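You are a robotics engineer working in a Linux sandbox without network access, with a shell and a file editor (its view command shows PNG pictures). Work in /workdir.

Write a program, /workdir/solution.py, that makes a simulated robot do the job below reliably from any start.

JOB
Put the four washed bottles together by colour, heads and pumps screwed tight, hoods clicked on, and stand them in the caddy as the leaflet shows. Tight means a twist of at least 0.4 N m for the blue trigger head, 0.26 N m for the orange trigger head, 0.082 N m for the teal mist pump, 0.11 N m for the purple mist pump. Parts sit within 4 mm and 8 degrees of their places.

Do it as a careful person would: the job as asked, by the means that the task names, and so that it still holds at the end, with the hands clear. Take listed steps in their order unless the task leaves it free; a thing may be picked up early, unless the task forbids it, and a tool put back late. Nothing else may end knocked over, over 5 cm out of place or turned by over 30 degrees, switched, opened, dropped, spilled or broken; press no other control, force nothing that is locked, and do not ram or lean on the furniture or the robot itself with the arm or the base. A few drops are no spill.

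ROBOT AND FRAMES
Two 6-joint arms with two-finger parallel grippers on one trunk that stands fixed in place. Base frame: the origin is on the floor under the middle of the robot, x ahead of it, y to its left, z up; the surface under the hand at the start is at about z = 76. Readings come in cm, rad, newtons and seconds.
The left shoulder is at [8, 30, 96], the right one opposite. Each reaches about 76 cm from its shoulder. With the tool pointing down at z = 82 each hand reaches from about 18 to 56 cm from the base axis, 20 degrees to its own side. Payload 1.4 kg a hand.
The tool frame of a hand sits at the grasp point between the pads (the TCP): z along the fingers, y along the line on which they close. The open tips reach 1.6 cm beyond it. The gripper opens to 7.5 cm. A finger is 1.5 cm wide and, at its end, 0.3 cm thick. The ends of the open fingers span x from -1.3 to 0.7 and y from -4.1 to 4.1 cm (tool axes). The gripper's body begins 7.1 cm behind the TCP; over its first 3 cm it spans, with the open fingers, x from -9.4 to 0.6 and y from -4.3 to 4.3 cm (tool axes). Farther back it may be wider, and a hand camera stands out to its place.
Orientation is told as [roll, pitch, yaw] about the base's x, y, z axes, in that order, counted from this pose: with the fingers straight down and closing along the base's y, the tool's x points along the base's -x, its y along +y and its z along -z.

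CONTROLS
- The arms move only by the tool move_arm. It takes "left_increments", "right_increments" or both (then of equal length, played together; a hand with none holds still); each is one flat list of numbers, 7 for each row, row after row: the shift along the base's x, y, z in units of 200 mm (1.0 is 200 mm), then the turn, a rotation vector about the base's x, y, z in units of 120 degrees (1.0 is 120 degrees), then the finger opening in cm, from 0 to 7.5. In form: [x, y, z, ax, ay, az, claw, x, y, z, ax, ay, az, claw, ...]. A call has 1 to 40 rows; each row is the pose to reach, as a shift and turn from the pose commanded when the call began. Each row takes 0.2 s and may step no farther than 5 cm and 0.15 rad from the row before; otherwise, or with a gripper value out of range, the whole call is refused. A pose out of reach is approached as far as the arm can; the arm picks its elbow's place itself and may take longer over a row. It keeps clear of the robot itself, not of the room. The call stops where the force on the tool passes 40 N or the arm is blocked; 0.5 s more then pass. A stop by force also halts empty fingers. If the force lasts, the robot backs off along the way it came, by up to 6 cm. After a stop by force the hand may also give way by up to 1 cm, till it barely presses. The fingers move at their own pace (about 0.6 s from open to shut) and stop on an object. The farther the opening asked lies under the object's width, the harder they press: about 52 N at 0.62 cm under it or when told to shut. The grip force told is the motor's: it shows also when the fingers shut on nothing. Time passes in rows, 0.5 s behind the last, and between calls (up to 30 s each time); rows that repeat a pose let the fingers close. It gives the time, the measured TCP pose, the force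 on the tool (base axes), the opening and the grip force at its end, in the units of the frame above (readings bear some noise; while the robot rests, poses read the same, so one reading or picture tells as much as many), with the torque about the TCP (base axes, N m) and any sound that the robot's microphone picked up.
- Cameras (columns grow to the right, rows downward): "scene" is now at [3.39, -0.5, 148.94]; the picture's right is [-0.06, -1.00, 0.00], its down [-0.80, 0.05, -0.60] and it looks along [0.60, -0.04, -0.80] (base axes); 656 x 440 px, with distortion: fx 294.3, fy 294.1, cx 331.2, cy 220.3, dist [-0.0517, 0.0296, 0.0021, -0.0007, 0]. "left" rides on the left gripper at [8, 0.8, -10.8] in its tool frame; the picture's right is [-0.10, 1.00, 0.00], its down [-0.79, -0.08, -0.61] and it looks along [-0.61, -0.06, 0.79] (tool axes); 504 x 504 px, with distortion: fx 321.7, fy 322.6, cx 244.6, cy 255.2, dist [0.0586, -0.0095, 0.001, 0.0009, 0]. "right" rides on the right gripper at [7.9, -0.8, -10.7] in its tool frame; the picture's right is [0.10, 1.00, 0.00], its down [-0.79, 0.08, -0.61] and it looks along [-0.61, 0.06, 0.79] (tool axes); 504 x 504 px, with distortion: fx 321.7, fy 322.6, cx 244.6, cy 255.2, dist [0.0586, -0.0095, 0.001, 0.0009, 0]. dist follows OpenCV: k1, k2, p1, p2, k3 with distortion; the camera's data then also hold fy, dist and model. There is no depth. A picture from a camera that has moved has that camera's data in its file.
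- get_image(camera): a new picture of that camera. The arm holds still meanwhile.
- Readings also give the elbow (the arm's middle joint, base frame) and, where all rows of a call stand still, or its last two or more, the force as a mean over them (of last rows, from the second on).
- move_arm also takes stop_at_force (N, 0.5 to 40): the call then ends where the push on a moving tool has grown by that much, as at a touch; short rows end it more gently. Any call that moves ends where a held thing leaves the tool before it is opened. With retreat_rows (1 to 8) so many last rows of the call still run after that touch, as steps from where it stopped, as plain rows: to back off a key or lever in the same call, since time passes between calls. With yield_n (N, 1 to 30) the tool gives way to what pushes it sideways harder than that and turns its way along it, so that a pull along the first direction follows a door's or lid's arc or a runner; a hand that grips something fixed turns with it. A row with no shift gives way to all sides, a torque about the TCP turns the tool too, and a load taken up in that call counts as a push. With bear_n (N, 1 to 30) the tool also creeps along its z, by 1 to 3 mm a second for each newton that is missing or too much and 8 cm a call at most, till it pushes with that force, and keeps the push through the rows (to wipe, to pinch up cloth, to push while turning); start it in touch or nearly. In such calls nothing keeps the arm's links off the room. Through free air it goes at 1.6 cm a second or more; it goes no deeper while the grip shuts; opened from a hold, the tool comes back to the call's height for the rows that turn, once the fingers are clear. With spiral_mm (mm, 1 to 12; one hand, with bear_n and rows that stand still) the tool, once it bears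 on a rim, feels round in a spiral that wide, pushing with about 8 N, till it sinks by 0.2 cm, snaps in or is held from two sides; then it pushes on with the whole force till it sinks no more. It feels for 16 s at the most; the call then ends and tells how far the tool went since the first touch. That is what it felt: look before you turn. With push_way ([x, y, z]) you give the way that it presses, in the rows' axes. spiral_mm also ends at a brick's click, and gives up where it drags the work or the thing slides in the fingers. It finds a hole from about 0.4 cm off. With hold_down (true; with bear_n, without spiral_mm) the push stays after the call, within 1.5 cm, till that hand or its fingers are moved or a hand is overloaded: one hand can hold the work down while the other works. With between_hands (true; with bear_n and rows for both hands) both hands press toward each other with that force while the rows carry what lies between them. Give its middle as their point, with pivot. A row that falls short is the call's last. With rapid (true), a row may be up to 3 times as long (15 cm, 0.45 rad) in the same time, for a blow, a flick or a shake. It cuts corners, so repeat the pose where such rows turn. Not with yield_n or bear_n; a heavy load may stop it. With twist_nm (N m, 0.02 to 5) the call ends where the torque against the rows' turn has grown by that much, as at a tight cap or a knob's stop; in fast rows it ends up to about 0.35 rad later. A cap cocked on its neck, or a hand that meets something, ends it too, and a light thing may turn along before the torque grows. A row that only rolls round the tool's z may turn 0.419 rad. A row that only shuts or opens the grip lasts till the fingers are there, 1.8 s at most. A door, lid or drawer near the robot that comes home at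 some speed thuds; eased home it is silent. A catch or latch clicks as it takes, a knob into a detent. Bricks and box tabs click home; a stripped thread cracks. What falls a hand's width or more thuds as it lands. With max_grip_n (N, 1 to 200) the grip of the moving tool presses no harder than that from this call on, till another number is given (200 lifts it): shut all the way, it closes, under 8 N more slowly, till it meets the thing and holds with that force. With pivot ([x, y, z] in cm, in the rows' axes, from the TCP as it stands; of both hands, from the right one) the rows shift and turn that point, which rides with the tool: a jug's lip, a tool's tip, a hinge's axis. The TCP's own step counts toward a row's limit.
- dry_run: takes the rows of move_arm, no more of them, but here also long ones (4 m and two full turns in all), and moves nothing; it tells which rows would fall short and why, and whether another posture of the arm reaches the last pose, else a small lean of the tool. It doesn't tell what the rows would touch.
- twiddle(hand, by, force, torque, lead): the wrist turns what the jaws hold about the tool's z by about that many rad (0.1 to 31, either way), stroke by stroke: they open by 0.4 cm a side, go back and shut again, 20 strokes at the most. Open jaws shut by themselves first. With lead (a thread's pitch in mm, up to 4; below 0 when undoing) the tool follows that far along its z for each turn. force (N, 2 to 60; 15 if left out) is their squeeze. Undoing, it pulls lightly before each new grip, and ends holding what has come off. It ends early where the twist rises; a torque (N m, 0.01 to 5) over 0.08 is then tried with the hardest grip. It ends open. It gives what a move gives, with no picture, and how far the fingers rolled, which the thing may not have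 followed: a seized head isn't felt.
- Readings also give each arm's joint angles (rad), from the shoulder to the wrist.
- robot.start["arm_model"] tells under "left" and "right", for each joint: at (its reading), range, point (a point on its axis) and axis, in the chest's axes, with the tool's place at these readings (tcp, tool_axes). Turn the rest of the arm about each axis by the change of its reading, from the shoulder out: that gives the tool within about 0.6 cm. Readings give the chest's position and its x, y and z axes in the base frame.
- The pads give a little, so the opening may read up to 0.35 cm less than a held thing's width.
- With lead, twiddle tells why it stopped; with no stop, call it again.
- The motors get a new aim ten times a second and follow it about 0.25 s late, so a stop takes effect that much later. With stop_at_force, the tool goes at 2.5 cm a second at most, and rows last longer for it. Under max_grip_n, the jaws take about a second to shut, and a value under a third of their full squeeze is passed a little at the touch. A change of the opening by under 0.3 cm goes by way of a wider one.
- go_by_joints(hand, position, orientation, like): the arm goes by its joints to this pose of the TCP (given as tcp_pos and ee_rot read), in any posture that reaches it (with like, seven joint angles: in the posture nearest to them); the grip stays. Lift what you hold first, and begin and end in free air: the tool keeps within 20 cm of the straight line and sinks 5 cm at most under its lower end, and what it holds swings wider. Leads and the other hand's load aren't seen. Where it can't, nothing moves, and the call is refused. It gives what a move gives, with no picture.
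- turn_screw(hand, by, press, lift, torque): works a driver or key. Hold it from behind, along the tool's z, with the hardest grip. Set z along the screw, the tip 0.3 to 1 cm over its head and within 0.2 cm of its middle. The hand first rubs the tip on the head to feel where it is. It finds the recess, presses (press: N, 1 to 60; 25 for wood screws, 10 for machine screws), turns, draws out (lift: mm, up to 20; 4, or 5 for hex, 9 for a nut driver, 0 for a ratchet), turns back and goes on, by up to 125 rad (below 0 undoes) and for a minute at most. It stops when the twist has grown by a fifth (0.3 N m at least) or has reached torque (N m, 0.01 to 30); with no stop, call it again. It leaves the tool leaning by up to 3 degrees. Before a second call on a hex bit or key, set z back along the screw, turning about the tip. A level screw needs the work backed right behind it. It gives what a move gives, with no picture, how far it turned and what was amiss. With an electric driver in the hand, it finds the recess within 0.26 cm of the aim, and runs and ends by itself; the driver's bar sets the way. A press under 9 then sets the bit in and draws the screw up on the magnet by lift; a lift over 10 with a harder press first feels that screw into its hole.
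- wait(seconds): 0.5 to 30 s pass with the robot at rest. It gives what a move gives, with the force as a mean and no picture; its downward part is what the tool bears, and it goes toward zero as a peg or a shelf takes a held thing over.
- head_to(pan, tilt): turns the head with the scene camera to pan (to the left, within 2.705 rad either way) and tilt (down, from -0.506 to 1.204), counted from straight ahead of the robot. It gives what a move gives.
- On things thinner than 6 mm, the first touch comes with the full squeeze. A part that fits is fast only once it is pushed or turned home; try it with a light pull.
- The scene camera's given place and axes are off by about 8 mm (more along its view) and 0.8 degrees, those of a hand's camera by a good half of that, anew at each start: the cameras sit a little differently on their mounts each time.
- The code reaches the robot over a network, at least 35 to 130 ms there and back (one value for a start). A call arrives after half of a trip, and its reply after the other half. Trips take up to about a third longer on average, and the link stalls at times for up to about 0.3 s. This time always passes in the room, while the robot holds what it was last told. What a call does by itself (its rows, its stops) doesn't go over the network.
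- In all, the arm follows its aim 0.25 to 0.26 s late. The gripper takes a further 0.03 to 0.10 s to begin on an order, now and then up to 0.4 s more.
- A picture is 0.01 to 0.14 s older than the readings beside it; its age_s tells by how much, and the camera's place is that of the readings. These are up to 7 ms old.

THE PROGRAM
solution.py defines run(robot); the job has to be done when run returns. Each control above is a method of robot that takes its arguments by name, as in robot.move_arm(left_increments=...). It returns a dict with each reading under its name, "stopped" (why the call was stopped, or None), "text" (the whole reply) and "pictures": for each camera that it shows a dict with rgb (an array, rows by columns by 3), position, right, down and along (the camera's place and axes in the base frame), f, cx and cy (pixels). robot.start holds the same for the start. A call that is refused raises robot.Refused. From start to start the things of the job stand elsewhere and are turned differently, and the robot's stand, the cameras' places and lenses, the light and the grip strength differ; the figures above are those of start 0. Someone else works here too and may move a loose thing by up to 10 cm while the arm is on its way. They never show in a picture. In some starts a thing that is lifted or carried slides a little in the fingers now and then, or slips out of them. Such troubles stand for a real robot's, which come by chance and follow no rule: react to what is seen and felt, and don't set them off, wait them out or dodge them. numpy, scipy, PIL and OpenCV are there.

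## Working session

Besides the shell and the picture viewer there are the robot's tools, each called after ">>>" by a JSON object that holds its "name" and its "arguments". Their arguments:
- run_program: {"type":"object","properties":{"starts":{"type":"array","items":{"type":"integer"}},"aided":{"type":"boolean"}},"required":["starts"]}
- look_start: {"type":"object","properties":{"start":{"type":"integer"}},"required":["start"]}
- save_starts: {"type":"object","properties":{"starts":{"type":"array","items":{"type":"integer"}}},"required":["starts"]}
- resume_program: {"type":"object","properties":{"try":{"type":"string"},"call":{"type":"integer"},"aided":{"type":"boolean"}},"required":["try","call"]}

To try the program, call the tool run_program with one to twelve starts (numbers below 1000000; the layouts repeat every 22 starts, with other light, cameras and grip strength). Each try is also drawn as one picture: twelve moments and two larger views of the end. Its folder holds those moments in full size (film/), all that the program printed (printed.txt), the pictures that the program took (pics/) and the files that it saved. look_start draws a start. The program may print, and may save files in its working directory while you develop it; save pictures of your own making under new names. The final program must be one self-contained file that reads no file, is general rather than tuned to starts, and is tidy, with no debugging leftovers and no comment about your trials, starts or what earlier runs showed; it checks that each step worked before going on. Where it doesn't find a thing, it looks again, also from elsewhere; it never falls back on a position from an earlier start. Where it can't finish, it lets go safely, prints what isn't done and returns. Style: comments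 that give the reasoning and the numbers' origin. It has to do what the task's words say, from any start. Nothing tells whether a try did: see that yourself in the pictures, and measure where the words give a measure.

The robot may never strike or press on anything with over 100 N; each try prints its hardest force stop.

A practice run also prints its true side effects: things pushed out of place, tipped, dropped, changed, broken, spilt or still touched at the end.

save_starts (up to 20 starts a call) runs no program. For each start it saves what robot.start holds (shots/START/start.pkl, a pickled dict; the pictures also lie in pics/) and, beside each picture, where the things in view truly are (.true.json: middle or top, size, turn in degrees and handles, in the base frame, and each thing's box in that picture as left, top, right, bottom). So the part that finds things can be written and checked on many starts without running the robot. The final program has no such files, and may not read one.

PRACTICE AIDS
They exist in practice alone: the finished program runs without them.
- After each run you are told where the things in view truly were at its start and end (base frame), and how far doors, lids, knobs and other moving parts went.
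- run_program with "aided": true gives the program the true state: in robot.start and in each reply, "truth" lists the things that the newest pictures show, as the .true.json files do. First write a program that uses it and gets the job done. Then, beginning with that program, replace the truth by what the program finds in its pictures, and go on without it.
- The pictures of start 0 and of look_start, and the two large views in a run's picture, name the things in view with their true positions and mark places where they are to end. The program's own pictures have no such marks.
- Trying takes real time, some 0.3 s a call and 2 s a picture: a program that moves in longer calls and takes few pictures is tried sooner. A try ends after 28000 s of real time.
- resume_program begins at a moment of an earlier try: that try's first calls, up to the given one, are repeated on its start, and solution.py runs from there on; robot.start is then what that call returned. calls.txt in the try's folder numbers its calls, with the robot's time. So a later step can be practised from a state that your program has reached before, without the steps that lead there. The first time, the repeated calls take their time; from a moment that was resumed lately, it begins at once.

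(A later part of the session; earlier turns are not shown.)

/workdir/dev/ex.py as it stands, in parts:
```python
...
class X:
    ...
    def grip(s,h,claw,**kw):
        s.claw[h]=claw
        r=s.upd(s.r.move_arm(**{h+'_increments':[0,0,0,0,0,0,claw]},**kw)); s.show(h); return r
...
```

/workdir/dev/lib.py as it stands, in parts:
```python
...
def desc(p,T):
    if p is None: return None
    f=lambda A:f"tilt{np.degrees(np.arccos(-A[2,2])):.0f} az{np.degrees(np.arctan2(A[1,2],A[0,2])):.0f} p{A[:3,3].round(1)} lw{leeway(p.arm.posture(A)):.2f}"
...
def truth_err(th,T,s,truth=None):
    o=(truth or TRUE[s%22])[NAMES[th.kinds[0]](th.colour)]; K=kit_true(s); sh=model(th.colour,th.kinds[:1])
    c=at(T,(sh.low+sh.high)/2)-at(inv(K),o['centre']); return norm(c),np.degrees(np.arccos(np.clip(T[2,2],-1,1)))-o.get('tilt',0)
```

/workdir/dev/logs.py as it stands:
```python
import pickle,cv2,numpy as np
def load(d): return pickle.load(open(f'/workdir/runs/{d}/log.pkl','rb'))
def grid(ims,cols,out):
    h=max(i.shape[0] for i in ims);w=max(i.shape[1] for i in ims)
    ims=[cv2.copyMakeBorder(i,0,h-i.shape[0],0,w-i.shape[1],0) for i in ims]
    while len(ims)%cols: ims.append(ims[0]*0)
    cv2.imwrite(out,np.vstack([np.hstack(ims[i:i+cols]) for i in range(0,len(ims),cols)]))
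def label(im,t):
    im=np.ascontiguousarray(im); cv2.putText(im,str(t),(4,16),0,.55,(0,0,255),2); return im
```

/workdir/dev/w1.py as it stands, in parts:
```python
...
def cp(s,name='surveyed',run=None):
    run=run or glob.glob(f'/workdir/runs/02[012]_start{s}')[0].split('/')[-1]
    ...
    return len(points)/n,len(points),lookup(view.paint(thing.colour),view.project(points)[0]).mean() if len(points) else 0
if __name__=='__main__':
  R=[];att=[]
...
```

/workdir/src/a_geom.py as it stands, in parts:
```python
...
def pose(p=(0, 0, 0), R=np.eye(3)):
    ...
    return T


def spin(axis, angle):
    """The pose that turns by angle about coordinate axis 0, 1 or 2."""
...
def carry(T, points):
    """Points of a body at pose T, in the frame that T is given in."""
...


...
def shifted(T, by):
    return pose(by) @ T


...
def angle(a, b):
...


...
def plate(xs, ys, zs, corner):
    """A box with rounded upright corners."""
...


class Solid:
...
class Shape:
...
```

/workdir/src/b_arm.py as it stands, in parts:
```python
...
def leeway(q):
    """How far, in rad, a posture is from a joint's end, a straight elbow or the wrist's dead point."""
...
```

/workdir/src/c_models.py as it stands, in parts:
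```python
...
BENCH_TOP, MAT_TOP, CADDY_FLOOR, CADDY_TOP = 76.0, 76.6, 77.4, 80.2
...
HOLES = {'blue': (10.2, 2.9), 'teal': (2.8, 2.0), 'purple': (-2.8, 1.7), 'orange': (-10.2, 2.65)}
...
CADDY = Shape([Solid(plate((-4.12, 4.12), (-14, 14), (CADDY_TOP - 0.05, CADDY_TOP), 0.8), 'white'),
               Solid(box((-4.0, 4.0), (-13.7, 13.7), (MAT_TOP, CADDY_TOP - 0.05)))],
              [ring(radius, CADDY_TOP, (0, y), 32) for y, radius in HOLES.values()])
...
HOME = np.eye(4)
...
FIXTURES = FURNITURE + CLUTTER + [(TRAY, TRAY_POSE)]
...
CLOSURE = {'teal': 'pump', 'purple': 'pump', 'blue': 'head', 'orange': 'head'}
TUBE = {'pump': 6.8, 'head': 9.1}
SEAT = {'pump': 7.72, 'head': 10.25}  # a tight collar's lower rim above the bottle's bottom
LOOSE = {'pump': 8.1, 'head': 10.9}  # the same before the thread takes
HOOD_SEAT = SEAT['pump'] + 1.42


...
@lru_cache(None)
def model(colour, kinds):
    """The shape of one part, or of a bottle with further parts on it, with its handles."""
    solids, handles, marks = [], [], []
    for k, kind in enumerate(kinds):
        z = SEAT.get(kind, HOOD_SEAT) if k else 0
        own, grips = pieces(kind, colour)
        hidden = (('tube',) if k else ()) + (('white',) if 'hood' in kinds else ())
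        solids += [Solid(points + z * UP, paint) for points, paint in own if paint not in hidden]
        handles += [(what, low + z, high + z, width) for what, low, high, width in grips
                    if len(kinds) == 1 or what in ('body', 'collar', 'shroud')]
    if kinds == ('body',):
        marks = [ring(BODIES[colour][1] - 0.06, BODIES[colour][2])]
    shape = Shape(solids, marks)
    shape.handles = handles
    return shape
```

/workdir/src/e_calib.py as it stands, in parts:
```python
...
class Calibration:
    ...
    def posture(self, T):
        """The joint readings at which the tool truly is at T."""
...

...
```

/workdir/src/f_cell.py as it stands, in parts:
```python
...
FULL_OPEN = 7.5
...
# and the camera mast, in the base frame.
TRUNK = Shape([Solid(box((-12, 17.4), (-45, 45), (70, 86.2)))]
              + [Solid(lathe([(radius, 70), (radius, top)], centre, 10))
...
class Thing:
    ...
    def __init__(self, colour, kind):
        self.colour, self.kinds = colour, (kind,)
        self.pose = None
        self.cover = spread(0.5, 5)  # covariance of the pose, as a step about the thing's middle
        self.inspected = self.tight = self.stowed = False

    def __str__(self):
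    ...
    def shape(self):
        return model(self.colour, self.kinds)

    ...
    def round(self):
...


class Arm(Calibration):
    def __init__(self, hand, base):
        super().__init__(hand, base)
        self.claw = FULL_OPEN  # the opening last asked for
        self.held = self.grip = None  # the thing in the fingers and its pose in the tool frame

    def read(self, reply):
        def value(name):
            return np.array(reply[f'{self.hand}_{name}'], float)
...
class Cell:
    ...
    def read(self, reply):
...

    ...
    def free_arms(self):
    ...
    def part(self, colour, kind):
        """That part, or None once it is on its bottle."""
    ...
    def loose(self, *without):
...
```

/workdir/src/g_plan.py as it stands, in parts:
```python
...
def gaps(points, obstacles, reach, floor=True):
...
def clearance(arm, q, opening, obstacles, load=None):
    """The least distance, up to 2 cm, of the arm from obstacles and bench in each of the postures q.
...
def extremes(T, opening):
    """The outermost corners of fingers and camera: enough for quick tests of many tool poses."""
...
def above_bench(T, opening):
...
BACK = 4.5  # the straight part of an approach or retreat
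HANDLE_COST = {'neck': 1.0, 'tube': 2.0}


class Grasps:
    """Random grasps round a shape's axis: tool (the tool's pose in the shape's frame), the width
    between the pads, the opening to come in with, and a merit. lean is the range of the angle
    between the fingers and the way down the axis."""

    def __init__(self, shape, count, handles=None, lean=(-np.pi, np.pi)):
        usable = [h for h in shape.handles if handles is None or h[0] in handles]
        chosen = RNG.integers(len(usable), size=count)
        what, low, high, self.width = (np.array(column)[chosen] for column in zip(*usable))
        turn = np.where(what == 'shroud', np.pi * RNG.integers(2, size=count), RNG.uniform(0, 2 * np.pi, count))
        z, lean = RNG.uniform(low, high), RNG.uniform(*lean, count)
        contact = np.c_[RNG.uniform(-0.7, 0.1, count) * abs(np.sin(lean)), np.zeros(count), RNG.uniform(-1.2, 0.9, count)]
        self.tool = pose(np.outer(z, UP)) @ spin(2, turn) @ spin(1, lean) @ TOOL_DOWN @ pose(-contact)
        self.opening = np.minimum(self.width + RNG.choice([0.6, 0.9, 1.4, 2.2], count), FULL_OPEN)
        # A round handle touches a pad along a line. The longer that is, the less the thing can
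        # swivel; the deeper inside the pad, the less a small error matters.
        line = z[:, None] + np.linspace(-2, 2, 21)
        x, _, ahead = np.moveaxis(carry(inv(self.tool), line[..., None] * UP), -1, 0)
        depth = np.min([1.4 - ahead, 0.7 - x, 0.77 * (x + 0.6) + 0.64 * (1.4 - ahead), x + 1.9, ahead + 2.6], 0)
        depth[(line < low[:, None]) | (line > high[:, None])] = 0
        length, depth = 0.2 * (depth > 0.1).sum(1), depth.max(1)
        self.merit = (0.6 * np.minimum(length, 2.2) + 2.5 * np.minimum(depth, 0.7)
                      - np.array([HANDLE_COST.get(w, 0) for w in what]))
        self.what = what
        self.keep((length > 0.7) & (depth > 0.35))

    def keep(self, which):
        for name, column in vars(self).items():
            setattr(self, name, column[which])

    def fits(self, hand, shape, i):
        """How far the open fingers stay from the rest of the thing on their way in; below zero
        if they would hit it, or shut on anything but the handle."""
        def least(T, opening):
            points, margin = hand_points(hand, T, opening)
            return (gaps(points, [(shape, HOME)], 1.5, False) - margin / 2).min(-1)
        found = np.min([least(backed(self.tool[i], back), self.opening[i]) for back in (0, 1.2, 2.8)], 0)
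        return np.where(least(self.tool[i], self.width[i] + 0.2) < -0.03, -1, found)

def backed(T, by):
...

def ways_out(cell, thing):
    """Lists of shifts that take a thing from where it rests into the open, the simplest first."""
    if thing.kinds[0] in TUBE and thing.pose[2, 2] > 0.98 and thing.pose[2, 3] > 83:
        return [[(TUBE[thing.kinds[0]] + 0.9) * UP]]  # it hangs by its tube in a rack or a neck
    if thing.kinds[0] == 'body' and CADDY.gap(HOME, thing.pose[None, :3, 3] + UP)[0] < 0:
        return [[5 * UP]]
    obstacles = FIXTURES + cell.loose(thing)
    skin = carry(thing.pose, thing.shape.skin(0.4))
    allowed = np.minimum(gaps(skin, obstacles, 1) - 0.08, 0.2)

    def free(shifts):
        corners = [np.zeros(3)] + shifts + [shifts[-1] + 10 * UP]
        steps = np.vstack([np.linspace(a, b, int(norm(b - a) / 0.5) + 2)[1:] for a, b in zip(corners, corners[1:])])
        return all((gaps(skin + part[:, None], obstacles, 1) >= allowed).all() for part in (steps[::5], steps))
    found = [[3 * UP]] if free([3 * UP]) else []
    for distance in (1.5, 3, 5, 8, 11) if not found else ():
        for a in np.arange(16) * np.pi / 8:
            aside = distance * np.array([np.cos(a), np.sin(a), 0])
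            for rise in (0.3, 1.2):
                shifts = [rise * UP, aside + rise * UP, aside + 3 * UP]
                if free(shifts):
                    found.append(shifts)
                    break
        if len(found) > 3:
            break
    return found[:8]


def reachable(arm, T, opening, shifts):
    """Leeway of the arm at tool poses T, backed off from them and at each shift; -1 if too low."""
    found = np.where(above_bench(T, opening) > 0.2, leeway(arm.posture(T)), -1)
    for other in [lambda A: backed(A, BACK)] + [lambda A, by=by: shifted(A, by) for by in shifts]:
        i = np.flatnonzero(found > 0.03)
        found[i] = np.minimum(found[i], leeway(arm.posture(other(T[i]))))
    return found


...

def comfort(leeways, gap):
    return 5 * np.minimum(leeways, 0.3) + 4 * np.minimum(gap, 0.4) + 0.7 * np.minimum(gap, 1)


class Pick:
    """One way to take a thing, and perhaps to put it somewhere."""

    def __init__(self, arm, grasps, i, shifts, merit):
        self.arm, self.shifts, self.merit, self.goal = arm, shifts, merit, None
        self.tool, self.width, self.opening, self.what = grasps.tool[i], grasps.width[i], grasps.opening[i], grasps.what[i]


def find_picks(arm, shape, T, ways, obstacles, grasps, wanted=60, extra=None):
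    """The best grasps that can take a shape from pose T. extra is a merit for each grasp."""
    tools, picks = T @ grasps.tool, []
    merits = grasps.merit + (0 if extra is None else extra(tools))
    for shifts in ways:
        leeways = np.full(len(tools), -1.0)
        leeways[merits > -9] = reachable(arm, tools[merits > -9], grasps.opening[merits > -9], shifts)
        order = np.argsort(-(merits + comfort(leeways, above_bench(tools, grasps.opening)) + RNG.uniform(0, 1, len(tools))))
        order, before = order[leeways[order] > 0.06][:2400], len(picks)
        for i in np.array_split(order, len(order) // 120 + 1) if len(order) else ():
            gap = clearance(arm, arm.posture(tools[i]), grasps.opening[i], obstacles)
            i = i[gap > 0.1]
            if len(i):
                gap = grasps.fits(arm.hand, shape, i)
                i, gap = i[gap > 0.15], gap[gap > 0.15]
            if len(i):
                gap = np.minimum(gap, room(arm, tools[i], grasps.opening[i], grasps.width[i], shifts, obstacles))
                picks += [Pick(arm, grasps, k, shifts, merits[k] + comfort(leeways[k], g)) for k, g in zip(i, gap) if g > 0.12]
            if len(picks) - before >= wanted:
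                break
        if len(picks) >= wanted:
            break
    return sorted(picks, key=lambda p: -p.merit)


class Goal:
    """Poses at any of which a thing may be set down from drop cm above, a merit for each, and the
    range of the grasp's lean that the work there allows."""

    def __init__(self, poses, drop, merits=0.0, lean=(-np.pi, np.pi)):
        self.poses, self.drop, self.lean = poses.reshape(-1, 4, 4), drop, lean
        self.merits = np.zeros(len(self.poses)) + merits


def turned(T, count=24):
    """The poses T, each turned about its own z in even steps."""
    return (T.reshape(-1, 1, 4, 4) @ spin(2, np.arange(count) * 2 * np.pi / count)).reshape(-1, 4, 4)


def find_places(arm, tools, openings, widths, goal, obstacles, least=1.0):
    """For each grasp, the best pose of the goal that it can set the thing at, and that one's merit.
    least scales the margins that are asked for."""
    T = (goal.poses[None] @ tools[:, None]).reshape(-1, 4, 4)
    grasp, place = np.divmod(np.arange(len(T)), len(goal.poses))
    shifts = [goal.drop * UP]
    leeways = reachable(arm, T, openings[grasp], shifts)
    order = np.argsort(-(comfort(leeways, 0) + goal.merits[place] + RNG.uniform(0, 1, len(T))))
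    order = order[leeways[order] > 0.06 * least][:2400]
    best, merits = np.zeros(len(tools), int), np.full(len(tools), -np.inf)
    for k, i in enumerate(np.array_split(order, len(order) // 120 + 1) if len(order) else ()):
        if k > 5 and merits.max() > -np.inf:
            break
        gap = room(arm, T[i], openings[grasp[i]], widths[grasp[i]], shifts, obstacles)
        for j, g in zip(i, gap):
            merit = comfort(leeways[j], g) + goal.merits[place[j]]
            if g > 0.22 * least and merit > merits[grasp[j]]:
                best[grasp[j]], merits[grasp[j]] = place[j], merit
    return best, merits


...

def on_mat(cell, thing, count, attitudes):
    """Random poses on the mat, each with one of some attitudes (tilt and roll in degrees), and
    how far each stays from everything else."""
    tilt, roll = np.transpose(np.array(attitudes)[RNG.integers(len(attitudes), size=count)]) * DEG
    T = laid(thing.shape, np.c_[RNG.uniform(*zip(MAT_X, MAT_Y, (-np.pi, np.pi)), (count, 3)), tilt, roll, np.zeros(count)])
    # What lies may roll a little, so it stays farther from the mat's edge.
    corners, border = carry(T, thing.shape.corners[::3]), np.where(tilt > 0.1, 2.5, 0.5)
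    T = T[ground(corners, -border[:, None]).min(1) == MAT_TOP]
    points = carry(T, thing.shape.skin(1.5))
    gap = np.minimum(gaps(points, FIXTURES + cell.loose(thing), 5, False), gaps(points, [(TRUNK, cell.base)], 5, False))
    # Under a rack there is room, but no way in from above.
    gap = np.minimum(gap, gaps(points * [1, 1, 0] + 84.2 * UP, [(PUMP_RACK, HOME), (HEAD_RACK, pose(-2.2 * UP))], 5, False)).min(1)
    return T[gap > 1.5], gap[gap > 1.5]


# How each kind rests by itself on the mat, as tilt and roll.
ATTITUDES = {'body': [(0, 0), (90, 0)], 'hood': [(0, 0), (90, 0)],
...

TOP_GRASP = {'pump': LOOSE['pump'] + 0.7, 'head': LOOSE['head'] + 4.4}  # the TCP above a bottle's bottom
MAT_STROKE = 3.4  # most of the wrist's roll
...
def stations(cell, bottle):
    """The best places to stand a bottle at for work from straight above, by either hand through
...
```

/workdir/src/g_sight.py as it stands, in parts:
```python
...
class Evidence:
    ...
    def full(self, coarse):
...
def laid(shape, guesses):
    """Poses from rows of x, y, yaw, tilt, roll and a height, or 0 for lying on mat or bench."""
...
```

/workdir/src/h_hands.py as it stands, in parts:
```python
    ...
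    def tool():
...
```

```bash
cd /workdir; grep -E "hood z|heard" runs/016_start15/log.txt | cut -c1-220 | head; python - <<'E'
import re
def sub(path, old, new, count=1):
    s=open(path).read()
    assert s.count(old)>=1, (path, old[:60])
    open(path,'w').write(s.replace(old,new) if count==0 else s.replace(old,new,count))
def between(path,a,b,new):
    s=open(path).read(); i=s.index(a); j=s.index(b,i) if b else len(s)
    open(path,'w').write(s[:i]+new+s[j:])
g='src/g_plan.py'
between(g,'class Grasps:','    def keep(self','''class Grasps:
    """Random grasps round a shape's axis: tool (the tool's pose in the shape's frame), the width
    between the pads, the opening to come in with, and a merit. lean is the range of the angle
    between the fingers and the way down the axis; T is how the shape rests."""

    def __init__(self, shape, count, handles=None, lean=(-np.pi, np.pi), T=HOME):
        usable = [h for h in shape.handles if handles is None or h[0] in handles]
        chosen = RNG.integers(len(usable), size=count)
        what, low, high, self.width = (np.array(column)[chosen] for column in zip(*usable))
        z, lean = RNG.uniform(low, high), RNG.uniform(*lean, count)
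        if abs(T[2, 2]) < 0.7:  # on a lying thing the fingers can only close about level
            turn = np.arctan2(T[2, 1], T[2, 0]) + RNG.normal(size=count) * RNG.choice([0.08, 0.45], count)
        else:
            turn, lean = RNG.uniform(0, np.pi, count), lean * (RNG.random(count) > 0.04)
        turn = turn * (what != 'shroud') + np.pi * RNG.integers(2, size=count)
        contact = np.c_[RNG.uniform(-0.7, 0.1, count) * abs(np.sin(lean)), np.zeros(count), RNG.uniform(-1.2, 0.9, count)]
        self.tool = pose(np.outer(z, UP)) @ spin(2, turn) @ spin(1, lean) @ TOOL_DOWN @ pose(-contact)
        self.opening = np.minimum(self.width + RNG.choice([0.6, 0.9, 1.4, 2.2], count), FULL_OPEN)
        # A round handle touches a pad along a line. The longer that is, the less the thing can
        # swivel; the deeper inside the pad, the less a small error matters.
        line = z[:, None] + np.linspace(-2, 2, 21)
        x, _, ahead = np.moveaxis(carry(inv(self.tool), line[..., None] * UP), -1, 0)
        depth = np.min([1.4 - ahead, 0.7 - x, 0.77 * (x + 0.6) + 0.64 * (1.4 - ahead), x + 1.9, ahead + 2.6], 0)
        depth[(line < low[:, None]) | (line > high[:, None])] = 0
        length, depth = 0.2 * (depth > 0.1).sum(1), depth.max(1)
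        self.merit = (0.6 * np.minimum(length, 2.2) + 2.5 * np.minimum(depth, 0.7)
                      - np.array([HANDLE_COST.get(w, 0) for w in what]))
        self.what, self.twists = what, (lean == 0) & (what == ('collar' if shape.round else 'shroud'))
        self.keep((length > 0.7) & (depth > 0.35))

''')
between(g,'def ways_out(','def reachable(','''def lift_needed(cell, thing, T):
    """How far a thing at pose T has to rise to come free, or None if something is over it."""
    if thing.kinds[0] in TUBE and T[2, 2] > 0.98 and T[2, 3] > 83:
        return TUBE[thing.kinds[0]] + 0.9  # it hangs by its tube in a rack or a neck
    if thing.kinds[0] == 'body' and CADDY.gap(HOME, T[None, :3, 3] + UP)[0] < 0:
        return 5.0
    skin = carry(T, thing.shape.skin(0.4))
    rising = gaps(skin + np.arange(0, 13, 0.4)[:, None, None] * UP, FIXTURES + cell.loose(thing), 1, False)
    # It may brush along what it touches now, and a light touch on the way only nudges it.
    if (rising >= np.minimum(rising[0] - 0.1, 0)).all():
        return 3.0


''')
between(g,'def reachable(','def comfort(','''def reachable(arm, T, opening, lift):
    """Leeway of the arm at tool poses T, backed off from them and lifted; -1 if too low."""
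    found = np.where(above_bench(T, opening) > 0.2, leeway(arm.posture(T)), -1)
    for other in (lambda A: backed(A, BACK), lambda A: shifted(A, lift * UP)):
        i = np.flatnonzero(found > 0.03)
        found[i] = np.minimum(found[i], leeway(arm.posture(other(T[i]))))
    return found


def room(arm, T, opening, width, lift, obstacles):
    """Clearance of the open hand coming in to T, and of the shut one as it lifts."""
    found = np.full(len(T), 2.0)
    stages = [(backed(T, back), opening) for back in (0, 1.5, 3, BACK)]
    stages += [(shifted(T, by * UP), width) for by in np.linspace(0, lift, int(lift / 1.6) + 2)[1:]]
    for poses, jaws in stages:
        i = np.flatnonzero(found > 0.1)
        if len(i):
            found[i] = np.minimum(found[i], clearance(arm, arm.posture(poses[i]), jaws[i], obstacles))
    return found


''')
between(g,'class Pick:','def turned(','''class Pick:
    """One way to take a thing, and perhaps to put it somewhere."""

    def __init__(self, arm, grasps, i, lift, merit):
        self.arm, self.lift, self.merit, self.goal = arm, lift, merit, None
        for name in ('tool', 'width', 'opening', 'what', 'twists'):
            setattr(self, name, getattr(grasps, name)[i])


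def batches(order, size=120, most=2400):
    return [order[k:k + size] for k in range(0, min(len(order), most), size)]


def find_picks(arm, shape, T, lift, obstacles, grasps, wanted=60):
    """The best grasps that can take a shape from pose T."""
    if not len(grasps.tool):
        return []
    tools, picks = T @ grasps.tool, []
    leeways = reachable(arm, tools, grasps.opening, lift)
    order = np.argsort(-(grasps.merit + comfort(leeways, above_bench(tools, grasps.opening)) + RNG.uniform(0, 1, len(tools))))
    for i in batches(order[leeways[order] > 0.06]):
        i = i[clearance(arm, arm.posture(tools[i]), grasps.opening[i], obstacles) > 0.1]
        if len(i):
            gap = grasps.fits(arm.hand, shape, i)
            i, gap = i[gap > 0.15], gap[gap > 0.15]
        if len(i):
            gap = np.minimum(gap, room(arm, tools[i], grasps.opening[i], grasps.width[i], lift, obstacles))
            picks += [Pick(arm, grasps, k, lift, grasps.merit[k] + comfort(leeways[k], g)) for k, g in zip(i, gap) if g > 0.12]
        if len(picks) >= wanted:
            break
    return sorted(picks, key=lambda p: -p.merit)


class Goal:
    """Poses at any of which a thing may be set down from drop cm above, a merit for each, the range
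    of the grasp's lean that the work there allows, and the merit of a grasp that can also twist."""

    def __init__(self, poses, drop, merits=0.0, lean=(-np.pi, np.pi), twisting=0.0):
        self.poses, self.drop, self.lean, self.twisting = poses.reshape(-1, 4, 4), drop, lean, twisting
        self.merits = np.zeros(len(self.poses)) + merits


''')
between(g,'def find_places(','def on_mat(','''def find_places(picks, goal, obstacles, least=1.0):
    """For each of one arm's picks, the best pose of the goal that it can set the thing at, and that
    one's merit. least scales the margins that are asked for."""
    arm = picks[0].arm
    tools, openings, widths = (np.array([getattr(p, name) for p in picks]) for name in ('tool', 'opening', 'width'))
    T = (goal.poses[None] @ tools[:, None]).reshape(-1, 4, 4)
    grasp, place = np.divmod(np.arange(len(T)), len(goal.poses))
    leeways = reachable(arm, T, openings[grasp], goal.drop)
    order = np.argsort(-(comfort(leeways, 0) + goal.merits[place] + RNG.uniform(0, 1, len(T))))
    best, merits = np.zeros(len(tools), int), np.full(len(tools), -np.inf)
    for k, i in enumerate(batches(order[leeways[order] > 0.06 * least])):
        if k > 5 and merits.max() > -np.inf:
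            break
        for j, gap in zip(i, room(arm, T[i], openings[grasp[i]], widths[grasp[i]], goal.drop, obstacles)):
            merit = comfort(leeways[j], gap) + goal.merits[place[j]]
            if gap > 0.2 * least and merit > merits[grasp[j]]:
                best[grasp[j]], merits[grasp[j]] = place[j], merit
    return goal.poses[best], merits


def serving(arm, grasps, poses, lift):
    """For each of some poses of a thing and each grasp, the arm's leeway there."""
    T = (poses[:, None] @ grasps.tool).reshape(-1, 4, 4)
    return reachable(arm, T, np.tile(grasps.opening, len(poses)), lift).reshape(len(poses), -1)


def keep_serving(arm, grasps, goal, obstacles):
    """Grasps that reach none of a sample of the goal's poses are not worth a closer look."""
    grasps.keep(np.arange(min(len(grasps.tool), 90000 // min(len(goal.poses), 24))))
    if len(grasps.tool):
        some = goal.poses[RNG.permutation(len(goal.poses))[:90000 // len(grasps.tool)]]
        there = serving(arm, grasps, some, goal.drop).max(0)
        grasps.merit += 3 * np.minimum(there, 0.3) + goal.twisting * grasps.twists
        grasps.keep(there > 0.06)
    if len(goal.poses) == 1 and len(grasps.tool):
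        grasps.keep(clearance(arm, arm.posture(goal.poses[0] @ grasps.tool), grasps.opening, obstacles) > 0.15)


def find_transfer(cell, thing, lift, goal):
    """The best Pick, with its goal pose, that takes a thing to the goal in one grasp, or None."""
    obstacles, found = FIXTURES + cell.loose(thing), []
    for arm in cell.free_arms() if len(goal.poses) else ():
        grasps = Grasps(thing.shape, 40000, lean=goal.lean, T=thing.pose)
        grasps.keep(reachable(arm, thing.pose @ grasps.tool, grasps.opening, lift) > 0.06)
        keep_serving(arm, grasps, goal, obstacles)
        picks = find_picks(arm, thing.shape, thing.pose, lift, obstacles, grasps)
        for pick, place, merit in zip(picks, *find_places(picks, goal, obstacles)) if picks else ():
            pick.goal, pick.merit = place, pick.merit + merit
            found += [pick] * bool(merit > -np.inf)
    return max(found, key=lambda p: p.merit, default=None)


def find_route(cell, thing, goal):
    """The first Pick on a thing's way to the goal, and whether it leads right there. Failing
    that it leads to a place from which one more grasp does, or two more."""
    lift = lift_needed(cell, thing, thing.pose)
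    for regrasps in range(3 if lift else 0):
        goal = stopovers(cell, thing, goal) if regrasps else goal
        pick = find_transfer(cell, thing, lift, goal)
        if pick:
            return pick, not regrasps
    return None, False


def find_place(cell, arm, goal):
    """The best pose of the goal for what an arm holds, or None."""
    arm.pick.tool = inv(arm.grip)
    if len(goal.poses) and angle(-arm.grip[:3, 2], UP) < goal.lean[1] + 0.25:
        place, merit = find_places([arm.pick], goal, FIXTURES + cell.loose(arm.held), least=0.4)
        return place[0] if merit[0] > -np.inf else None


''')
between(g,'# How each kind rests by itself','TOP_GRASP =','''def attitudes(thing):
    """How a thing rests by itself on the mat, as tilt and roll. A round one keeps its present roll."""
    roll = np.arctan2(thing.pose[2, 1], -thing.pose[2, 0]) / DEG
    if thing.kinds[0] in TUBE:
        return [(99, roll)] if thing.round else [(102, -90), (102, 90)]
    return [(0, 0), (90, roll)] if thing.round else [(0, 0), (90, -90), (90, 90)]


def stopovers(cell, thing, goal=None):
    """Places to set a thing down from which a new grasp takes it on to the goal, the better the
    more easily. Standing is better than lying, since it cannot roll."""
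    T, gap = on_mat(cell, thing, 1500, attitudes(thing))
    T, merits = T[:250], 0.4 * gap[:250] + 3 * np.maximum(T[:250, 2, 2], 0)
    onward = np.full(len(T), float(goal is None))
    for arm in cell.arms.values() if goal and len(goal.poses) else ():
        for lying in np.unique(T[:, 2, :3].round(3), axis=0):
            alike = np.flatnonzero(norm(T[:, 2, :3] - lying, axis=1) < 0.01)
            grasps = Grasps(thing.shape, 12000, lean=goal.lean, T=T[alike[0]])
            grasps.keep(above_bench(T[alike[0]] @ grasps.tool, grasps.opening) > 0.25)
            keep_serving(arm, grasps, goal, FIXTURES + cell.loose(thing))
            grasps.keep(np.argsort(-grasps.merit - RNG.uniform(0, 2, len(grasps.tool)))[:400])
            if len(grasps.tool):
                grasps.keep((grasps.fits(arm.hand, thing.shape, slice(None)) > 0.2) & (grasps.what != 'tube'))
            if len(grasps.tool):
                ease = serving(arm, grasps, T[alike], 3)
                onward[alike] = np.maximum(onward[alike], (ease > 0.1).any(1) + np.minimum((ease > 0.2).mean(1), 0.3) * 4)
    return Goal(T[onward > 0], 3, (merits + 3 * onward)[onward > 0])


''')
c='src/c_models.py'
sub(c,"LOOSE = {'pump': 8.1, 'head': 10.9}  # the same before the thread takes\n","LOOSE = {'pump': 8.1, 'head': 10.9}  # the same before the thread takes\nSTARTED = {'pump': 7.92, 'head': 10.65}  # and after half a turn\n")
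sub(c,'def model(colour, kinds):','def model(colour, kinds, tight):')
sub(c,'z = SEAT.get(kind, HOOD_SEAT) if k else 0','z = (SEAT if tight else STARTED).get(kind, HOOD_SEAT) if k else 0')
sub(c,'    shape.handles = handles\n',"    shape.handles, shape.round = handles, 'head' not in kinds\n")
f='src/f_cell.py'
sub(f,'return model(self.colour, self.kinds)','return model(self.colour, self.kinds, self.tight)')
sub(f,"        self.inspected = self.tight = self.stowed = False\n","        self.inspected = self.missing = self.tight = False\n")
sub(f,"        self.held = self.grip = None  # the thing in the fingers and its pose in the tool frame\n","""        self.held = self.grip = None  # the thing in the fingers and its pose in the tool frame
        self.pick = None  # the grasp that the fingers are in or about to take
        self.refuge = None  # while the hand is among things: a pose that it can go straight back to
""")
sub('dev/lib.py',"sh=model(th.colour,th.kinds[:1])","sh=model(th.colour,th.kinds[:1],False)")
E
cat > dev/w2.py <<'E'
from w1 import *
def sim_move(cell,th,goal):
    for k in range(4):
        t=time.time(); p,direct=find_route(cell,th,goal)
        if p is None: print('   FAIL',th,th.pose[:3,3],f'{time.time()-t:.1f}s'); return False
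        if VERB or not direct or p.merit<8: print('  ',th,'' if direct else 'STOP',desc(p,th.pose),f'{time.time()-t:.1f}s')
        th.pose=p.goal
        if direct: return True
    print('   LOOP',th)
VERB='-v' in sys.argv
def job(s):
    cell,run=cp(s); print('start',s)
    for c,k in CLOSURE.items():
        b,cl=cell.part(c,'body'),cell.part(c,k)
        stays,T,m=stations(cell,b)
        if not len(T): print('   no station',c); continue
        if VERB: print('  st',stays,len(T),m.max().round(1),T[:,:2,3].min(0),T[:,:2,3].max(0))
        if not stays and not sim_move(cell,b,Goal(turned(T,8),3,np.repeat(m,8))): b.pose=T[0]
        if not sim_move(cell,cl,Goal(turned(b.pose@pose([0,0,LOOSE[k]]),48),TUBE[k]+1.75,twisting=2)): cl.pose=b.pose@pose([0,0,LOOSE[k]])
        b.pose=cl.pose@pose([0,0,-LOOSE[k]]); b.kinds+=(k,); b.tight=True; cell.things.remove(cl)
        if k=='pump':
            h=cell.part(c,'hood')
            sim_move(cell,h,Goal(turned(b.pose@pose([0,0,HOOD_SEAT])),2.8,lean=(0,0)))
            b.kinds+=('hood',); cell.things.remove(h)
        G=pose([0,HOLES[c][0],CADDY_FLOOR])@spin(2,np.pi/2)
        sim_move(cell,b,Goal(turned(G) if b.round else G,4.1))
if __name__=='__main__':
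    for s in sys.argv[1:]:
        if s[0]!='-': job(int(s))
E
cd dev; (timeout 500 python w2.py 4 9 5 14 12 > /tmp/a.txt 2>&1 &) ; timeout 500 python w2.py 18 20 11 13 21 > /tmp/b.txt 2>&1; sleep 5; cat /tmp/a.txt /tmp/b.txt | cut -c1-170
```

```text
hood z [-0.07  0.07  9.94]
hood z [-0.02  0.07  9.22]
 #134 t216.3  r n3 p[35.43, -22.96, 87.9] F[-0.7, -1.6, 7.8] T[-0.05, -0.04, 0.0] o2.08/60.2 {'bear_n': 10, 'push_way': [0, 0, -1]} ['heard: snap'] 
hood z [0.01 0.18 8.76]
hood z [-0.02  0.15  8.67]
hood z [-0.03  0.17  8.65]
hood z [-0.22  0.16  8.48]
start 18
   teal hood STOP right hood m22.6 op+2.2 z2.3 | tilt1 az55 p[-15.1 -18.9  79.1] lw0.60 -> tilt0 az0 p[-13.5   2.5  78.9] lw0.34 3.1s
   purple hood STOP left hood m22.2 op+1.4 z2.5 | tilt52 az-39 p[ -9.1 -22.3  79.3] lw0.43 -> tilt52 az-45 p[-3.8 33.4 79.1] lw0.54 3.9s
   blue body STOP left body m20.1 op+1.9 z3.5 | tilt14 az-101 p[-5.7 46.6 79.3] lw0.63 -> tilt15 az75 p[-9.2 30.9 79.6] lw0.61 4.7s
   FAIL blue head [ 10.23 -20.99  78.72] 0.0s
start 20
   purple hood STOP right hood m22.2 op+1.4 z2.1 | tilt48 az-53 p[-10.3 -29.8  78.8] lw0.66 -> tilt48 az78 p[-13.1  -3.4  78.7] lw0.78 1.9s
   orange head STOP right tube m17.8 op+2.2 z-4.0 | tilt30 az79 p[-15.9 -40.8  85.2] lw0.48 -> tilt49 az95 p[-9.3 11.3 79.1] lw0.53 2.2s
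start 11
   teal hood STOP left hood m22.4 op+2.2 z2.7 | tilt28 az-18 p[-18.6 -18.1  78.8] lw0.32 -> tilt27 az-28 p[ 0.3 34.8 79.3] lw0.73 2.9s
   purple hood STOP right hood m22.5 op+2.2 z2.4 | tilt36 az18 p[ -9.9 -28.7  79.2] lw0.80 -> tilt35 az-27 p[-12.9 -25.1  79. ] lw0.76 3.0s
   FAIL orange head [ -1.43 -35.65  78.79] 0.0s
start 13
start 21
   purple hood STOP right hood m22.5 op+2.2 z2.4 | tilt43 az-35 p[-11.4 -21.7  79.2] lw0.51 -> tilt42 az81 p[-7.1 20.2 79. ] lw0.57 2.3s
   blue bottle STOP right body m22.9 op+1.9 z4.8 | tilt50 az-42 p[-12.7 -19.4  81.4] lw0.35 -> tilt50 az72 p[-12.5 -32.3  81.4] lw0.62 5.2s
   FAIL orange head [  2.15 -33.    78.82] 0.0s
```

```bash
sleep 20; cat /tmp/a.txt | cut -c1-170
```

```text
start 4
   teal hood STOP right hood m18.9 op+2.2 z1.1 | tilt17 az170 p[-19.3 -12.5  78.1] lw0.67 -> tilt20 az-54 p[-11.1  -1.6  78.5] lw0.71 3.7s
   teal hood STOP right hood m20.7 op+2.2 z1.9 | tilt37 az-49 p[-11.6  -1.   78.4] lw0.66 -> tilt53 az60 p[-15.5  33.3  78.5] lw0.48 1.4s
   purple hood STOP right hood m22.6 op+2.2 z2.6 | tilt20 az62 p[-12.5 -28.8  79.3] lw0.84 -> tilt20 az68 p[-15.1  -2.8  79.2] lw1.00 2.3s
   orange head STOP right tube m16.7 op+0.6 z-2.9 | tilt60 az20 p[ 22.1 -45.3  79.2] lw0.36 -> tilt60 az33 p[-1.8 26.  79.2] lw0.44 1.7s
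   orange head  left collar m7.9 op+0.6 z0.6 | tilt26 az48 p[-2.6 22.5 79.1] lw0.36 -> tilt80 az60 p[-14.   34.   88.1] lw0.10 1.1s
   orange bottle STOP left body m23.1 op+2.2 z5.5 | tilt38 az-80 p[-13.6  34.3  82.1] lw0.73 -> tilt38 az67 p[-11.2  28.5  82.1] lw0.77 4.6s
start 9
   purple hood STOP right hood m18.9 op+1.4 z1.0 | tilt12 az175 p[-19.5 -26.   78. ] lw0.85 -> tilt14 az-121 p[-11.9   0.1  78.5] lw0.63 3.3s
   purple hood STOP right hood m18.6 op+1.4 z1.5 | tilt11 az-119 p[-11.7   0.5  78.6] lw0.69 -> tilt11 az114 p[-11.6   7.7  78.6] lw0.34 4.2s
   purple hood STOP right hood m18.8 op+2.2 z1.1 | tilt4 az-71 p[-11.8   8.1  78.5] lw0.84 -> tilt4 az164 p[-12.1   7.9  78.5] lw0.81 4.2s
   purple hood STOP left hood m18.8 op+0.9 z1.0 | tilt1 az-39 p[-11.9   7.9  78.4] lw0.50 -> tilt1 az41 p[-7.4 33.8 78.4] lw0.68 4.3s
   LOOP purple hood
   blue body STOP left body m19.5 op+1.9 z3.1 | tilt45 az-2 p[20.7 17.  79.3] lw0.34 -> tilt45 az-95 p[-11.3  12.4  79.7] lw0.80 4.4s
   orange head STOP right tube m18.0 op+2.2 z-8.5 | tilt15 az22 p[ -2.7 -33.6  79.3] lw0.79 -> tilt15 az141 p[-13.8  17.9  80.2] lw0.60 2.4s
start 5
   FAIL blue head [  2.12 -22.69  78.75] 0.0s
   orange body STOP left body m18.9 op+1.4 z0.3 | tilt42 az-7 p[19.  23.3 80. ] lw0.33 -> tilt54 az-89 p[-10.9  -4.4  79.5] lw0.74 3.8s
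start 14
   purple body STOP left body m18.1 op+2.2 z3.6 | tilt45 az-3 p[17.6 26.8 78.4] lw0.47 -> tilt46 az64 p[-7.7 27.7 78.7] lw0.42 3.1s
   purple body STOP left body m19.8 op+2.2 z3.4 | tilt18 az66 p[-7.8 27.5 78.9] lw0.58 -> tilt18 az93 p[-12.4  26.   78.9] lw0.67 3.9s
   FAIL blue head [  2.47 -19.92  83.96] 0.0s
   blue bottle STOP right body m23.0 op+1.4 z5.1 | tilt54 az84 p[-13.3 -17.3  81.7] lw0.49 -> tilt54 az-33 p[-11.9  -0.5  81.7] lw0.46 5.1s
   FAIL orange head [  0.48 -34.49  78.61] 0.0s
start 12
   teal hood STOP left hood m22.2 op+2.2 z2.4 | tilt47 az-3 p[ -8.3 -19.   79.2] lw0.45 -> tilt46 az61 p[-3.6 33.7 79. ] lw0.74 3.8s
   FAIL purple body [14.36 12.68 77.72] 4.4s
   FAIL blue head [  1.07 -24.4   78.76] 0.0s
   orange body STOP left body m19.8 op+2.2 z4.9 | tilt17 az74 p[ 0.9 46.4 79.1] lw0.33 -> tilt29 az-94 p[-10.1  24.8  79.5] lw0.39 4.1s
```

```bash
cd /workdir/dev; cat > w6.py <<'E'
from w2 import *
cell,run=cp(9); th=cell.part('purple','hood'); cell.things=[t for t in cell.things if t.colour!='teal']
b=cell.part('purple','body'); b.pose=stations(cell,b)[1][0]; print(b.pose[:3,3])
goal=Goal(turned(b.pose@pose([0,0,HOOD_SEAT])),2.8,lean=(0,0))
g1=stopovers(cell,th,goal); print(len(g1.poses), g1.poses[:,:2,3].min(0), g1.poses[:,:2,3].max(0))
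obstacles=FIXTURES+cell.loose(th)
for yaw in range(0,360,45):
    th.pose=laid(th.shape,np.array([[-11.9,5,yaw*DEG,90*DEG,0,0]]))[0]
    for arm in cell.free_arms():
        g=Grasps(th.shape,40000,T=th.pose)
        g.keep(reachable(arm, th.pose @ g.tool, g.opening, 3) > 0.06); n1=len(g.tool)
        keep_serving(arm,g,g1,obstacles); n2=len(g.tool)
        p=find_picks(arm,th.shape,th.pose,3,obstacles,g)
        m=find_places(p,g1,obstacles)[1] if p else np.zeros(0)
        print(yaw,arm.hand,n1,n2,len(p),(m>-99).sum(),desc(p[0],th.pose) if p else '')
E
time python w6.py
```

```text
[-14.33  28.04  76.83]
153 [-15.36 -35.7 ] [11.36 35.89]
0 left 161 0 0 0 
0 right 148 0 0 0 
45 left 323 5 0 0 
45 right 123 0 0 0 
90 left 65 0 0 0 
90 right 187 1 1 1 right hood m4.8 op+1.4 z2.4 | tilt35 az-83 p[-12.    7.4  78.6] lw0.26
135 left 65 0 0 0 
135 right 404 18 16 9 right hood m6.7 op+2.2 z1.7 | tilt40 az-45 p[-13.1   6.2  78.5] lw0.71
180 left 237 8 0 0 
180 right 158 0 0 0 
225 left 300 0 0 0 
225 right 139 0 0 0 
270 left 57 0 0 0 
270 right 239 7 7 4 right hood m6.1 op+1.4 z2.1 | tilt33 az90 p[-11.9   2.9  78.4] lw0.23
315 left 42 0 0 0 
315 right 345 17 0 0 
real	0m3.995s
user	0m3.585s
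sys	0m0.404s
```

```bash
cd /workdir; cat > dev/ed.py <<'E'
def sub(path, old, new, count=1):
    path='/workdir/src/'+path if '/' not in path else path
    s=open(path).read()
    assert s.count(old)>=1, (path, old[:80])
    assert count==0 or s.count(old)==1, ('ambiguous',path, old[:80])
    open(path,'w').write(s.replace(old,new))
def between(path,a,b,new):
    path='/workdir/src/'+path if '/' not in path else path
    s=open(path).read(); i=s.index(a); j=s.index(b,i) if b else len(s)
    open(path,'w').write(s[:i]+new+s[j:])
E
cd dev; python - <<'E'
from ed import *
g='g_plan.py'
between(g,'class Grasps:','    def keep(self','''class Grasps:
    """Random grasps round the axis of a shape at pose T: tool (the tool's pose in the shape's
    frame), the width between the pads, the opening to come in with, and a merit. They keep off
    the bench there and at some pose of the goal. A grasp's lean is the angle between the fingers
    and the way down the axis."""

    def __init__(self, shape, T, count, goal=None, handles=None):
        usable = [h for h in shape.handles if handles is None or h[0] in handles]
        chosen = RNG.integers(len(usable), size=count)
        what, low, high, self.width = (np.array(column)[chosen] for column in zip(*usable))
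        self.opening = np.minimum(self.width + RNG.choice([0.6, 0.9, 1.4, 2.2], count), FULL_OPEN)
        z, way = RNG.uniform(low, high), RNG.choice([-1, 1], count)
        if abs(T[2, 2]) < 0.7:  # on a lying thing the fingers close about level and come from above
            turn = np.arctan2(T[2, 1], T[2, 0]) + RNG.normal(size=count) * RNG.choice([0.06, 0.4], count)
            lean = np.arccos(T[2, 2]) + RNG.uniform(-1.4, 1.4, count)
        else:
            turn = RNG.uniform(0, 2 * np.pi, count)
            lean = RNG.uniform(0, 2, count) * (RNG.random(count) > 0.04) + (np.pi - 2) * (T[2, 2] < 0)
        turn = np.where(what == 'shroud', np.round(turn / np.pi) * np.pi, turn)
        lean = lean * (goal is None or not goal.from_above)
        contact = np.c_[RNG.uniform(-0.7, 0.1, count) * abs(np.sin(lean)), np.zeros(count), RNG.uniform(-1.2, 0.9, count)]
        self.tool = (pose(np.outer(z, UP)) @ spin(2, turn) @ spin(1, lean) @ spin(2, np.pi * (way < 0))
                     @ TOOL_DOWN @ pose(-contact))
        # Few grasps on a low thing clear the bench by chance, so the pads slide up till they do.
        for rest in [T] + ([goal.poses[RNG.integers(len(goal.poses), size=count)]] if goal else []):
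            placed = rest @ self.tool
            short = np.clip(RNG.uniform(0.22, 0.45, count) - above_bench(placed, self.opening), 0, 3)
            self.tool = self.tool @ pose(short[:, None] * placed[:, 2, :3] * [1, 0, 1])
        # A round handle touches a pad along a line. The longer that is, the less the thing can
        # swivel; the deeper inside the pad, the less a small error matters.
        line = self.tool[:, 2, 3:] + np.linspace(-2.4, 2.4, 25)
        x, _, ahead = np.moveaxis(carry(inv(self.tool), line[..., None] * UP), -1, 0)
        depth = np.min([1.4 - ahead, 0.7 - x, 0.77 * (x + 0.6) + 0.64 * (1.4 - ahead), x + 1.9, ahead + 2.6], 0)
        depth[(line < low[:, None]) | (line > high[:, None])] = 0
        length, depth = 0.2 * (depth > 0.1).sum(1), depth.max(1)
        self.merit = (0.6 * np.minimum(length, 2.2) + 2.5 * np.minimum(depth, 0.7)
                      - (what == 'neck') - (what == 'tube') * (1.5 - 0.2 * z))
        self.what, self.twists = what, (lean == 0) & (what == ('collar' if shape.round else 'shroud'))
        self.keep((length > 0.7) & (depth > 0.35))

''')
sub(g,"HANDLE_COST = {'neck': 1.0, 'tube': 2.0}\n","")
between(g,'class Goal:','def turned(','''class Goal:
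    """Poses at any of which a thing may be set down from drop cm above, a merit for each, whether
    the work there needs the fingers straight from above, and the merit of a grasp that can twist."""

    def __init__(self, poses, drop, merits=0.0, from_above=False, twisting=0.0):
        self.poses, self.drop, self.from_above, self.twisting = poses.reshape(-1, 4, 4), drop, from_above, twisting
        self.merits = np.zeros(len(self.poses)) + merits


''')
sub(g,"Grasps(thing.shape, 40000, lean=goal.lean, T=thing.pose)","Grasps(thing.shape, thing.pose, 30000, goal)")
sub(g,"angle(-arm.grip[:3, 2], UP) < goal.lean[1] + 0.25:","(not goal.from_above or angle(-arm.grip[:3, 2], UP) < 0.25):")
sub(g,"Grasps(thing.shape, 12000, lean=goal.lean, T=T[alike[0]])","Grasps(thing.shape, T[alike[0]], 6000, goal)")
sub(g,"grasps.opening) > 0.25)\n            keep_serving","grasps.opening) > 0.2)\n            keep_serving")
sub(g,"""    T, merits = T[:250], 0.4 * gap[:250] + 3 * np.maximum(T[:250, 2, 2], 0)
""","""    T, gap = T[:250], gap[:250]
    merits = 0.4 * gap + 3 * np.maximum(T[:, 2, 2], 0) - 0.02 * norm(T[:, :3, 3] - thing.middle, axis=1)
""")
sub('/workdir/dev/w2.py',"lean=(0,0)","from_above=True")
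sub('/workdir/dev/w6.py',"lean=(0,0)","from_above=True")
sub('/workdir/dev/w6.py',"Grasps(th.shape,40000,T=th.pose)","Grasps(th.shape,th.pose,30000,g1)")
E
time python w6.py
```

```text
[-14.33  28.04  76.83]
154 [-15.36 -35.7 ] [11.36 35.89]
0 left 20 0 0 0 
0 right 22 0 0 0 
45 left 1052 989 0 0 
45 right 9 0 0 0 
90 left 454 446 76 74 left hood m6.1 op+0.9 z1.8 | tilt50 az-89 p[-11.9   6.8  78.4] lw0.88
90 right 164 111 88 4 right hood m5.4 op+1.4 z1.8 | tilt34 az-87 p[-11.9   6.8  78.5] lw0.26
135 left 571 568 0 0 
135 right 783 694 119 76 right hood m6.9 op+0.9 z1.7 | tilt39 az-44 p[-13.1   6.2  78.5] lw0.72
180 left 1336 1286 0 0 
180 right 584 566 0 0 
225 left 41 16 0 0 
225 right 438 428 0 0 
270 left 0 0 0 0 
270 right 1038 963 110 65 right hood m6.5 op+1.4 z1.7 | tilt39 az92 p[-11.9   3.3  78.5] lw0.24
315 left 0 0 0 0 
315 right 530 470 0 0 
real	0m7.484s
user	0m6.874s
sys	0m0.607s
```

```bash
cd /workdir/dev; python - <<'E'
from ed import *
g='g_plan.py'
between(g,'def reachable(','def room(','''def reachable(arm, T, opening, lift):
    """Leeway of the arm at tool poses T, backed off from them and lifted; -1 if the hand would
    meet the bench or the robot's own plate."""
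    found = np.where(above_bench(T, opening) > 0.2, 9.0, -1)
    for other in (lambda A: A, lambda A: backed(A, BACK), lambda A: shifted(A, lift * UP)):
        i = np.flatnonzero(found > 0.03)
        poses = other(T[i])
        x, _, z = np.moveaxis(extremes(inv(arm.base) @ poses, opening[i]), -1, 0)
        off_plate = ((x > PLATE[0] + 0.3) | (z > PLATE[1] + 0.3)).all(-1)
        found[i] = np.where(off_plate, np.minimum(found[i], leeway(arm.posture(poses))), -1)
    return found


''')
sub('f_cell.py',"TRUNK = Shape([Solid(box((-12, 17.4), (-45, 45), (70, 86.2)))]","PLATE = (17.4, 86.2)  # its front and its top\nTRUNK = Shape([Solid(box((-12, PLATE[0]), (-45, 45), (70, PLATE[1])))]")
E
time python w6.py;  (timeout 500 python -u w2.py 4 9 14  > /tmp/a.txt 2>&1 &) ; timeout 500 python w2.py 18 5 12 > /tmp/b.txt 2>&1; sleep 25; cat /tmp/a.txt /tmp/b.txt | cut -c1-170
```

```text
[-14.33  28.04  76.83]
154 [-15.36 -35.7 ] [11.36 35.89]
0 left 20 0 0 0 
0 right 22 0 0 0 
45 left 1052 989 0 0 
45 right 9 0 0 0 
90 left 454 446 76 74 left hood m6.1 op+0.9 z1.8 | tilt50 az-89 p[-11.9   6.8  78.4] lw0.88
90 right 164 111 88 4 right hood m5.4 op+1.4 z1.8 | tilt34 az-87 p[-11.9   6.8  78.5] lw0.26
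135 left 2 0 0 0 
135 right 703 648 120 56 right hood m6.9 op+2.2 z1.7 | tilt37 az-45 p[-13.1   6.2  78.4] lw0.76
180 left 8 0 0 0 
180 right 11 0 0 0 
225 left 55 6 0 0 
225 right 8 0 0 0 
270 left 0 0 0 0 
270 right 1015 954 117 38 right hood m6.6 op+2.2 z1.7 | tilt37 az90 p[-11.9   3.3  78.5] lw0.23
315 left 0 0 0 0 
315 right 602 529 0 0 
start 4
   teal hood STOP right hood m18.8 op+1.4 z1.3 | tilt15 az173 p[-19.1 -12.5  78.1] lw0.70 -> tilt17 az-64 p[-11.9  -3.8  78.5] lw0.68 4.3s
   teal hood STOP right hood m20.7 op+0.9 z1.8 | tilt38 az-56 p[-12.2  -3.5  78.6] lw0.58 -> tilt53 az38 p[-14.9   0.2  78.4] lw0.47 2.3s
   purple hood STOP right hood m22.0 op+2.2 z2.5 | tilt50 az66 p[-12.6 -29.1  79.2] lw0.46 -> tilt50 az-37 p[-12.4  -1.9  79.1] lw0.50 2.6s
   orange head STOP right tube m14.9 op+0.9 z-4.5 | tilt60 az19 p[ 23.  -44.   79.2] lw0.35 -> tilt60 az23 p[-7.2 10.  79.2] lw0.88 2.4s
   orange bottle STOP left collar m22.7 op+2.2 z11.4 | tilt59 az-74 p[-13.8  24.   88. ] lw0.34 -> tilt59 az47 p[-13.2  24.4  88. ] lw0.43 5.5s
start 9
   purple hood STOP right hood m18.5 op+2.2 z1.7 | tilt13 az175 p[-18.8 -26.   78.1] lw0.84 -> tilt16 az65 p[-12.7 -15.4  78.5] lw0.38 4.9s
   purple hood STOP right hood m21.2 op+1.4 z1.9 | tilt38 az66 p[-12.8 -15.6  78.5] lw0.58 -> tilt52 az-46 p[-9.9 -5.4 78.5] lw0.48 2.5s
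   blue body STOP left body m18.3 op+0.9 z3.4 | tilt47 az0 p[21.  17.  79.1] lw0.32 -> tilt46 az-95 p[-10.4  -1.2  79.4] lw0.74 4.2s
   orange head STOP right collar m16.6 op+0.6 z0.1 | tilt27 az-12 p[  3.4 -39.5  78.5] lw0.74 -> tilt26 az91 p[-9.1 22.8 79.2] lw0.67 3.1s
start 14
   purple body STOP left body m18.7 op+2.2 z3.3 | tilt42 az-2 p[17.4 26.8 78.3] lw0.41 -> tilt43 az-78 p[-11.5  28.3  78.6] lw0.66 3.9s
   FAIL blue head [  2.47 -19.92  83.96] 0.0s
   FAIL orange head [  0.48 -34.49  78.61] 0.0s
start 18
   teal hood STOP right hood m22.3 op+2.2 z2.1 | tilt1 az62 p[-15.1 -18.9  79. ] lw0.61 -> tilt0 az88 p[-14.2  -3.5  78.7] lw0.91 3.3s
   purple hood STOP right hood m22.1 op+1.4 z2.2 | tilt35 az-0 p[ -8.9 -22.7  79. ] lw0.38 -> tilt35 az68 p[-12.4 -26.7  78.8] lw0.59 4.8s
   blue body STOP left body m19.8 op+1.9 z4.2 | tilt14 az-106 p[-5.5 47.3 79.4] lw0.58 -> tilt15 az91 p[-5.9 29.9 79.7] lw0.79 4.7s
   FAIL blue head [ 10.23 -20.99  78.72] 0.0s
start 5
   FAIL blue head [  2.12 -22.69  78.75] 0.0s
   orange body STOP left body m17.2 op+0.9 z0.4 | tilt41 az-27 p[19.1 23.4 80. ] lw0.22 -> tilt53 az-90 p[-11.3   4.6  79.4] lw0.61 3.8s
start 12
   teal hood STOP left hood m22.0 op+2.2 z1.9 | tilt51 az-1 p[ -8.3 -19.   78.6] lw0.47 -> tilt50 az-60 p[-13.3  -8.6  78.5] lw0.98 4.1s
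   FAIL purple body [14.36 12.68 77.72] 7.0s
   FAIL blue head [  1.07 -24.4   78.76] 0.0s
   orange body STOP left body m19.5 op+2.2 z4.9 | tilt26 az87 p[ 0.9 46.3 78.6] lw0.35 -> tilt38 az88 p[-11.  27.  79.] lw0.40 4.3s
real	0m6.497s
user	0m5.968s
sys	0m0.528s
```

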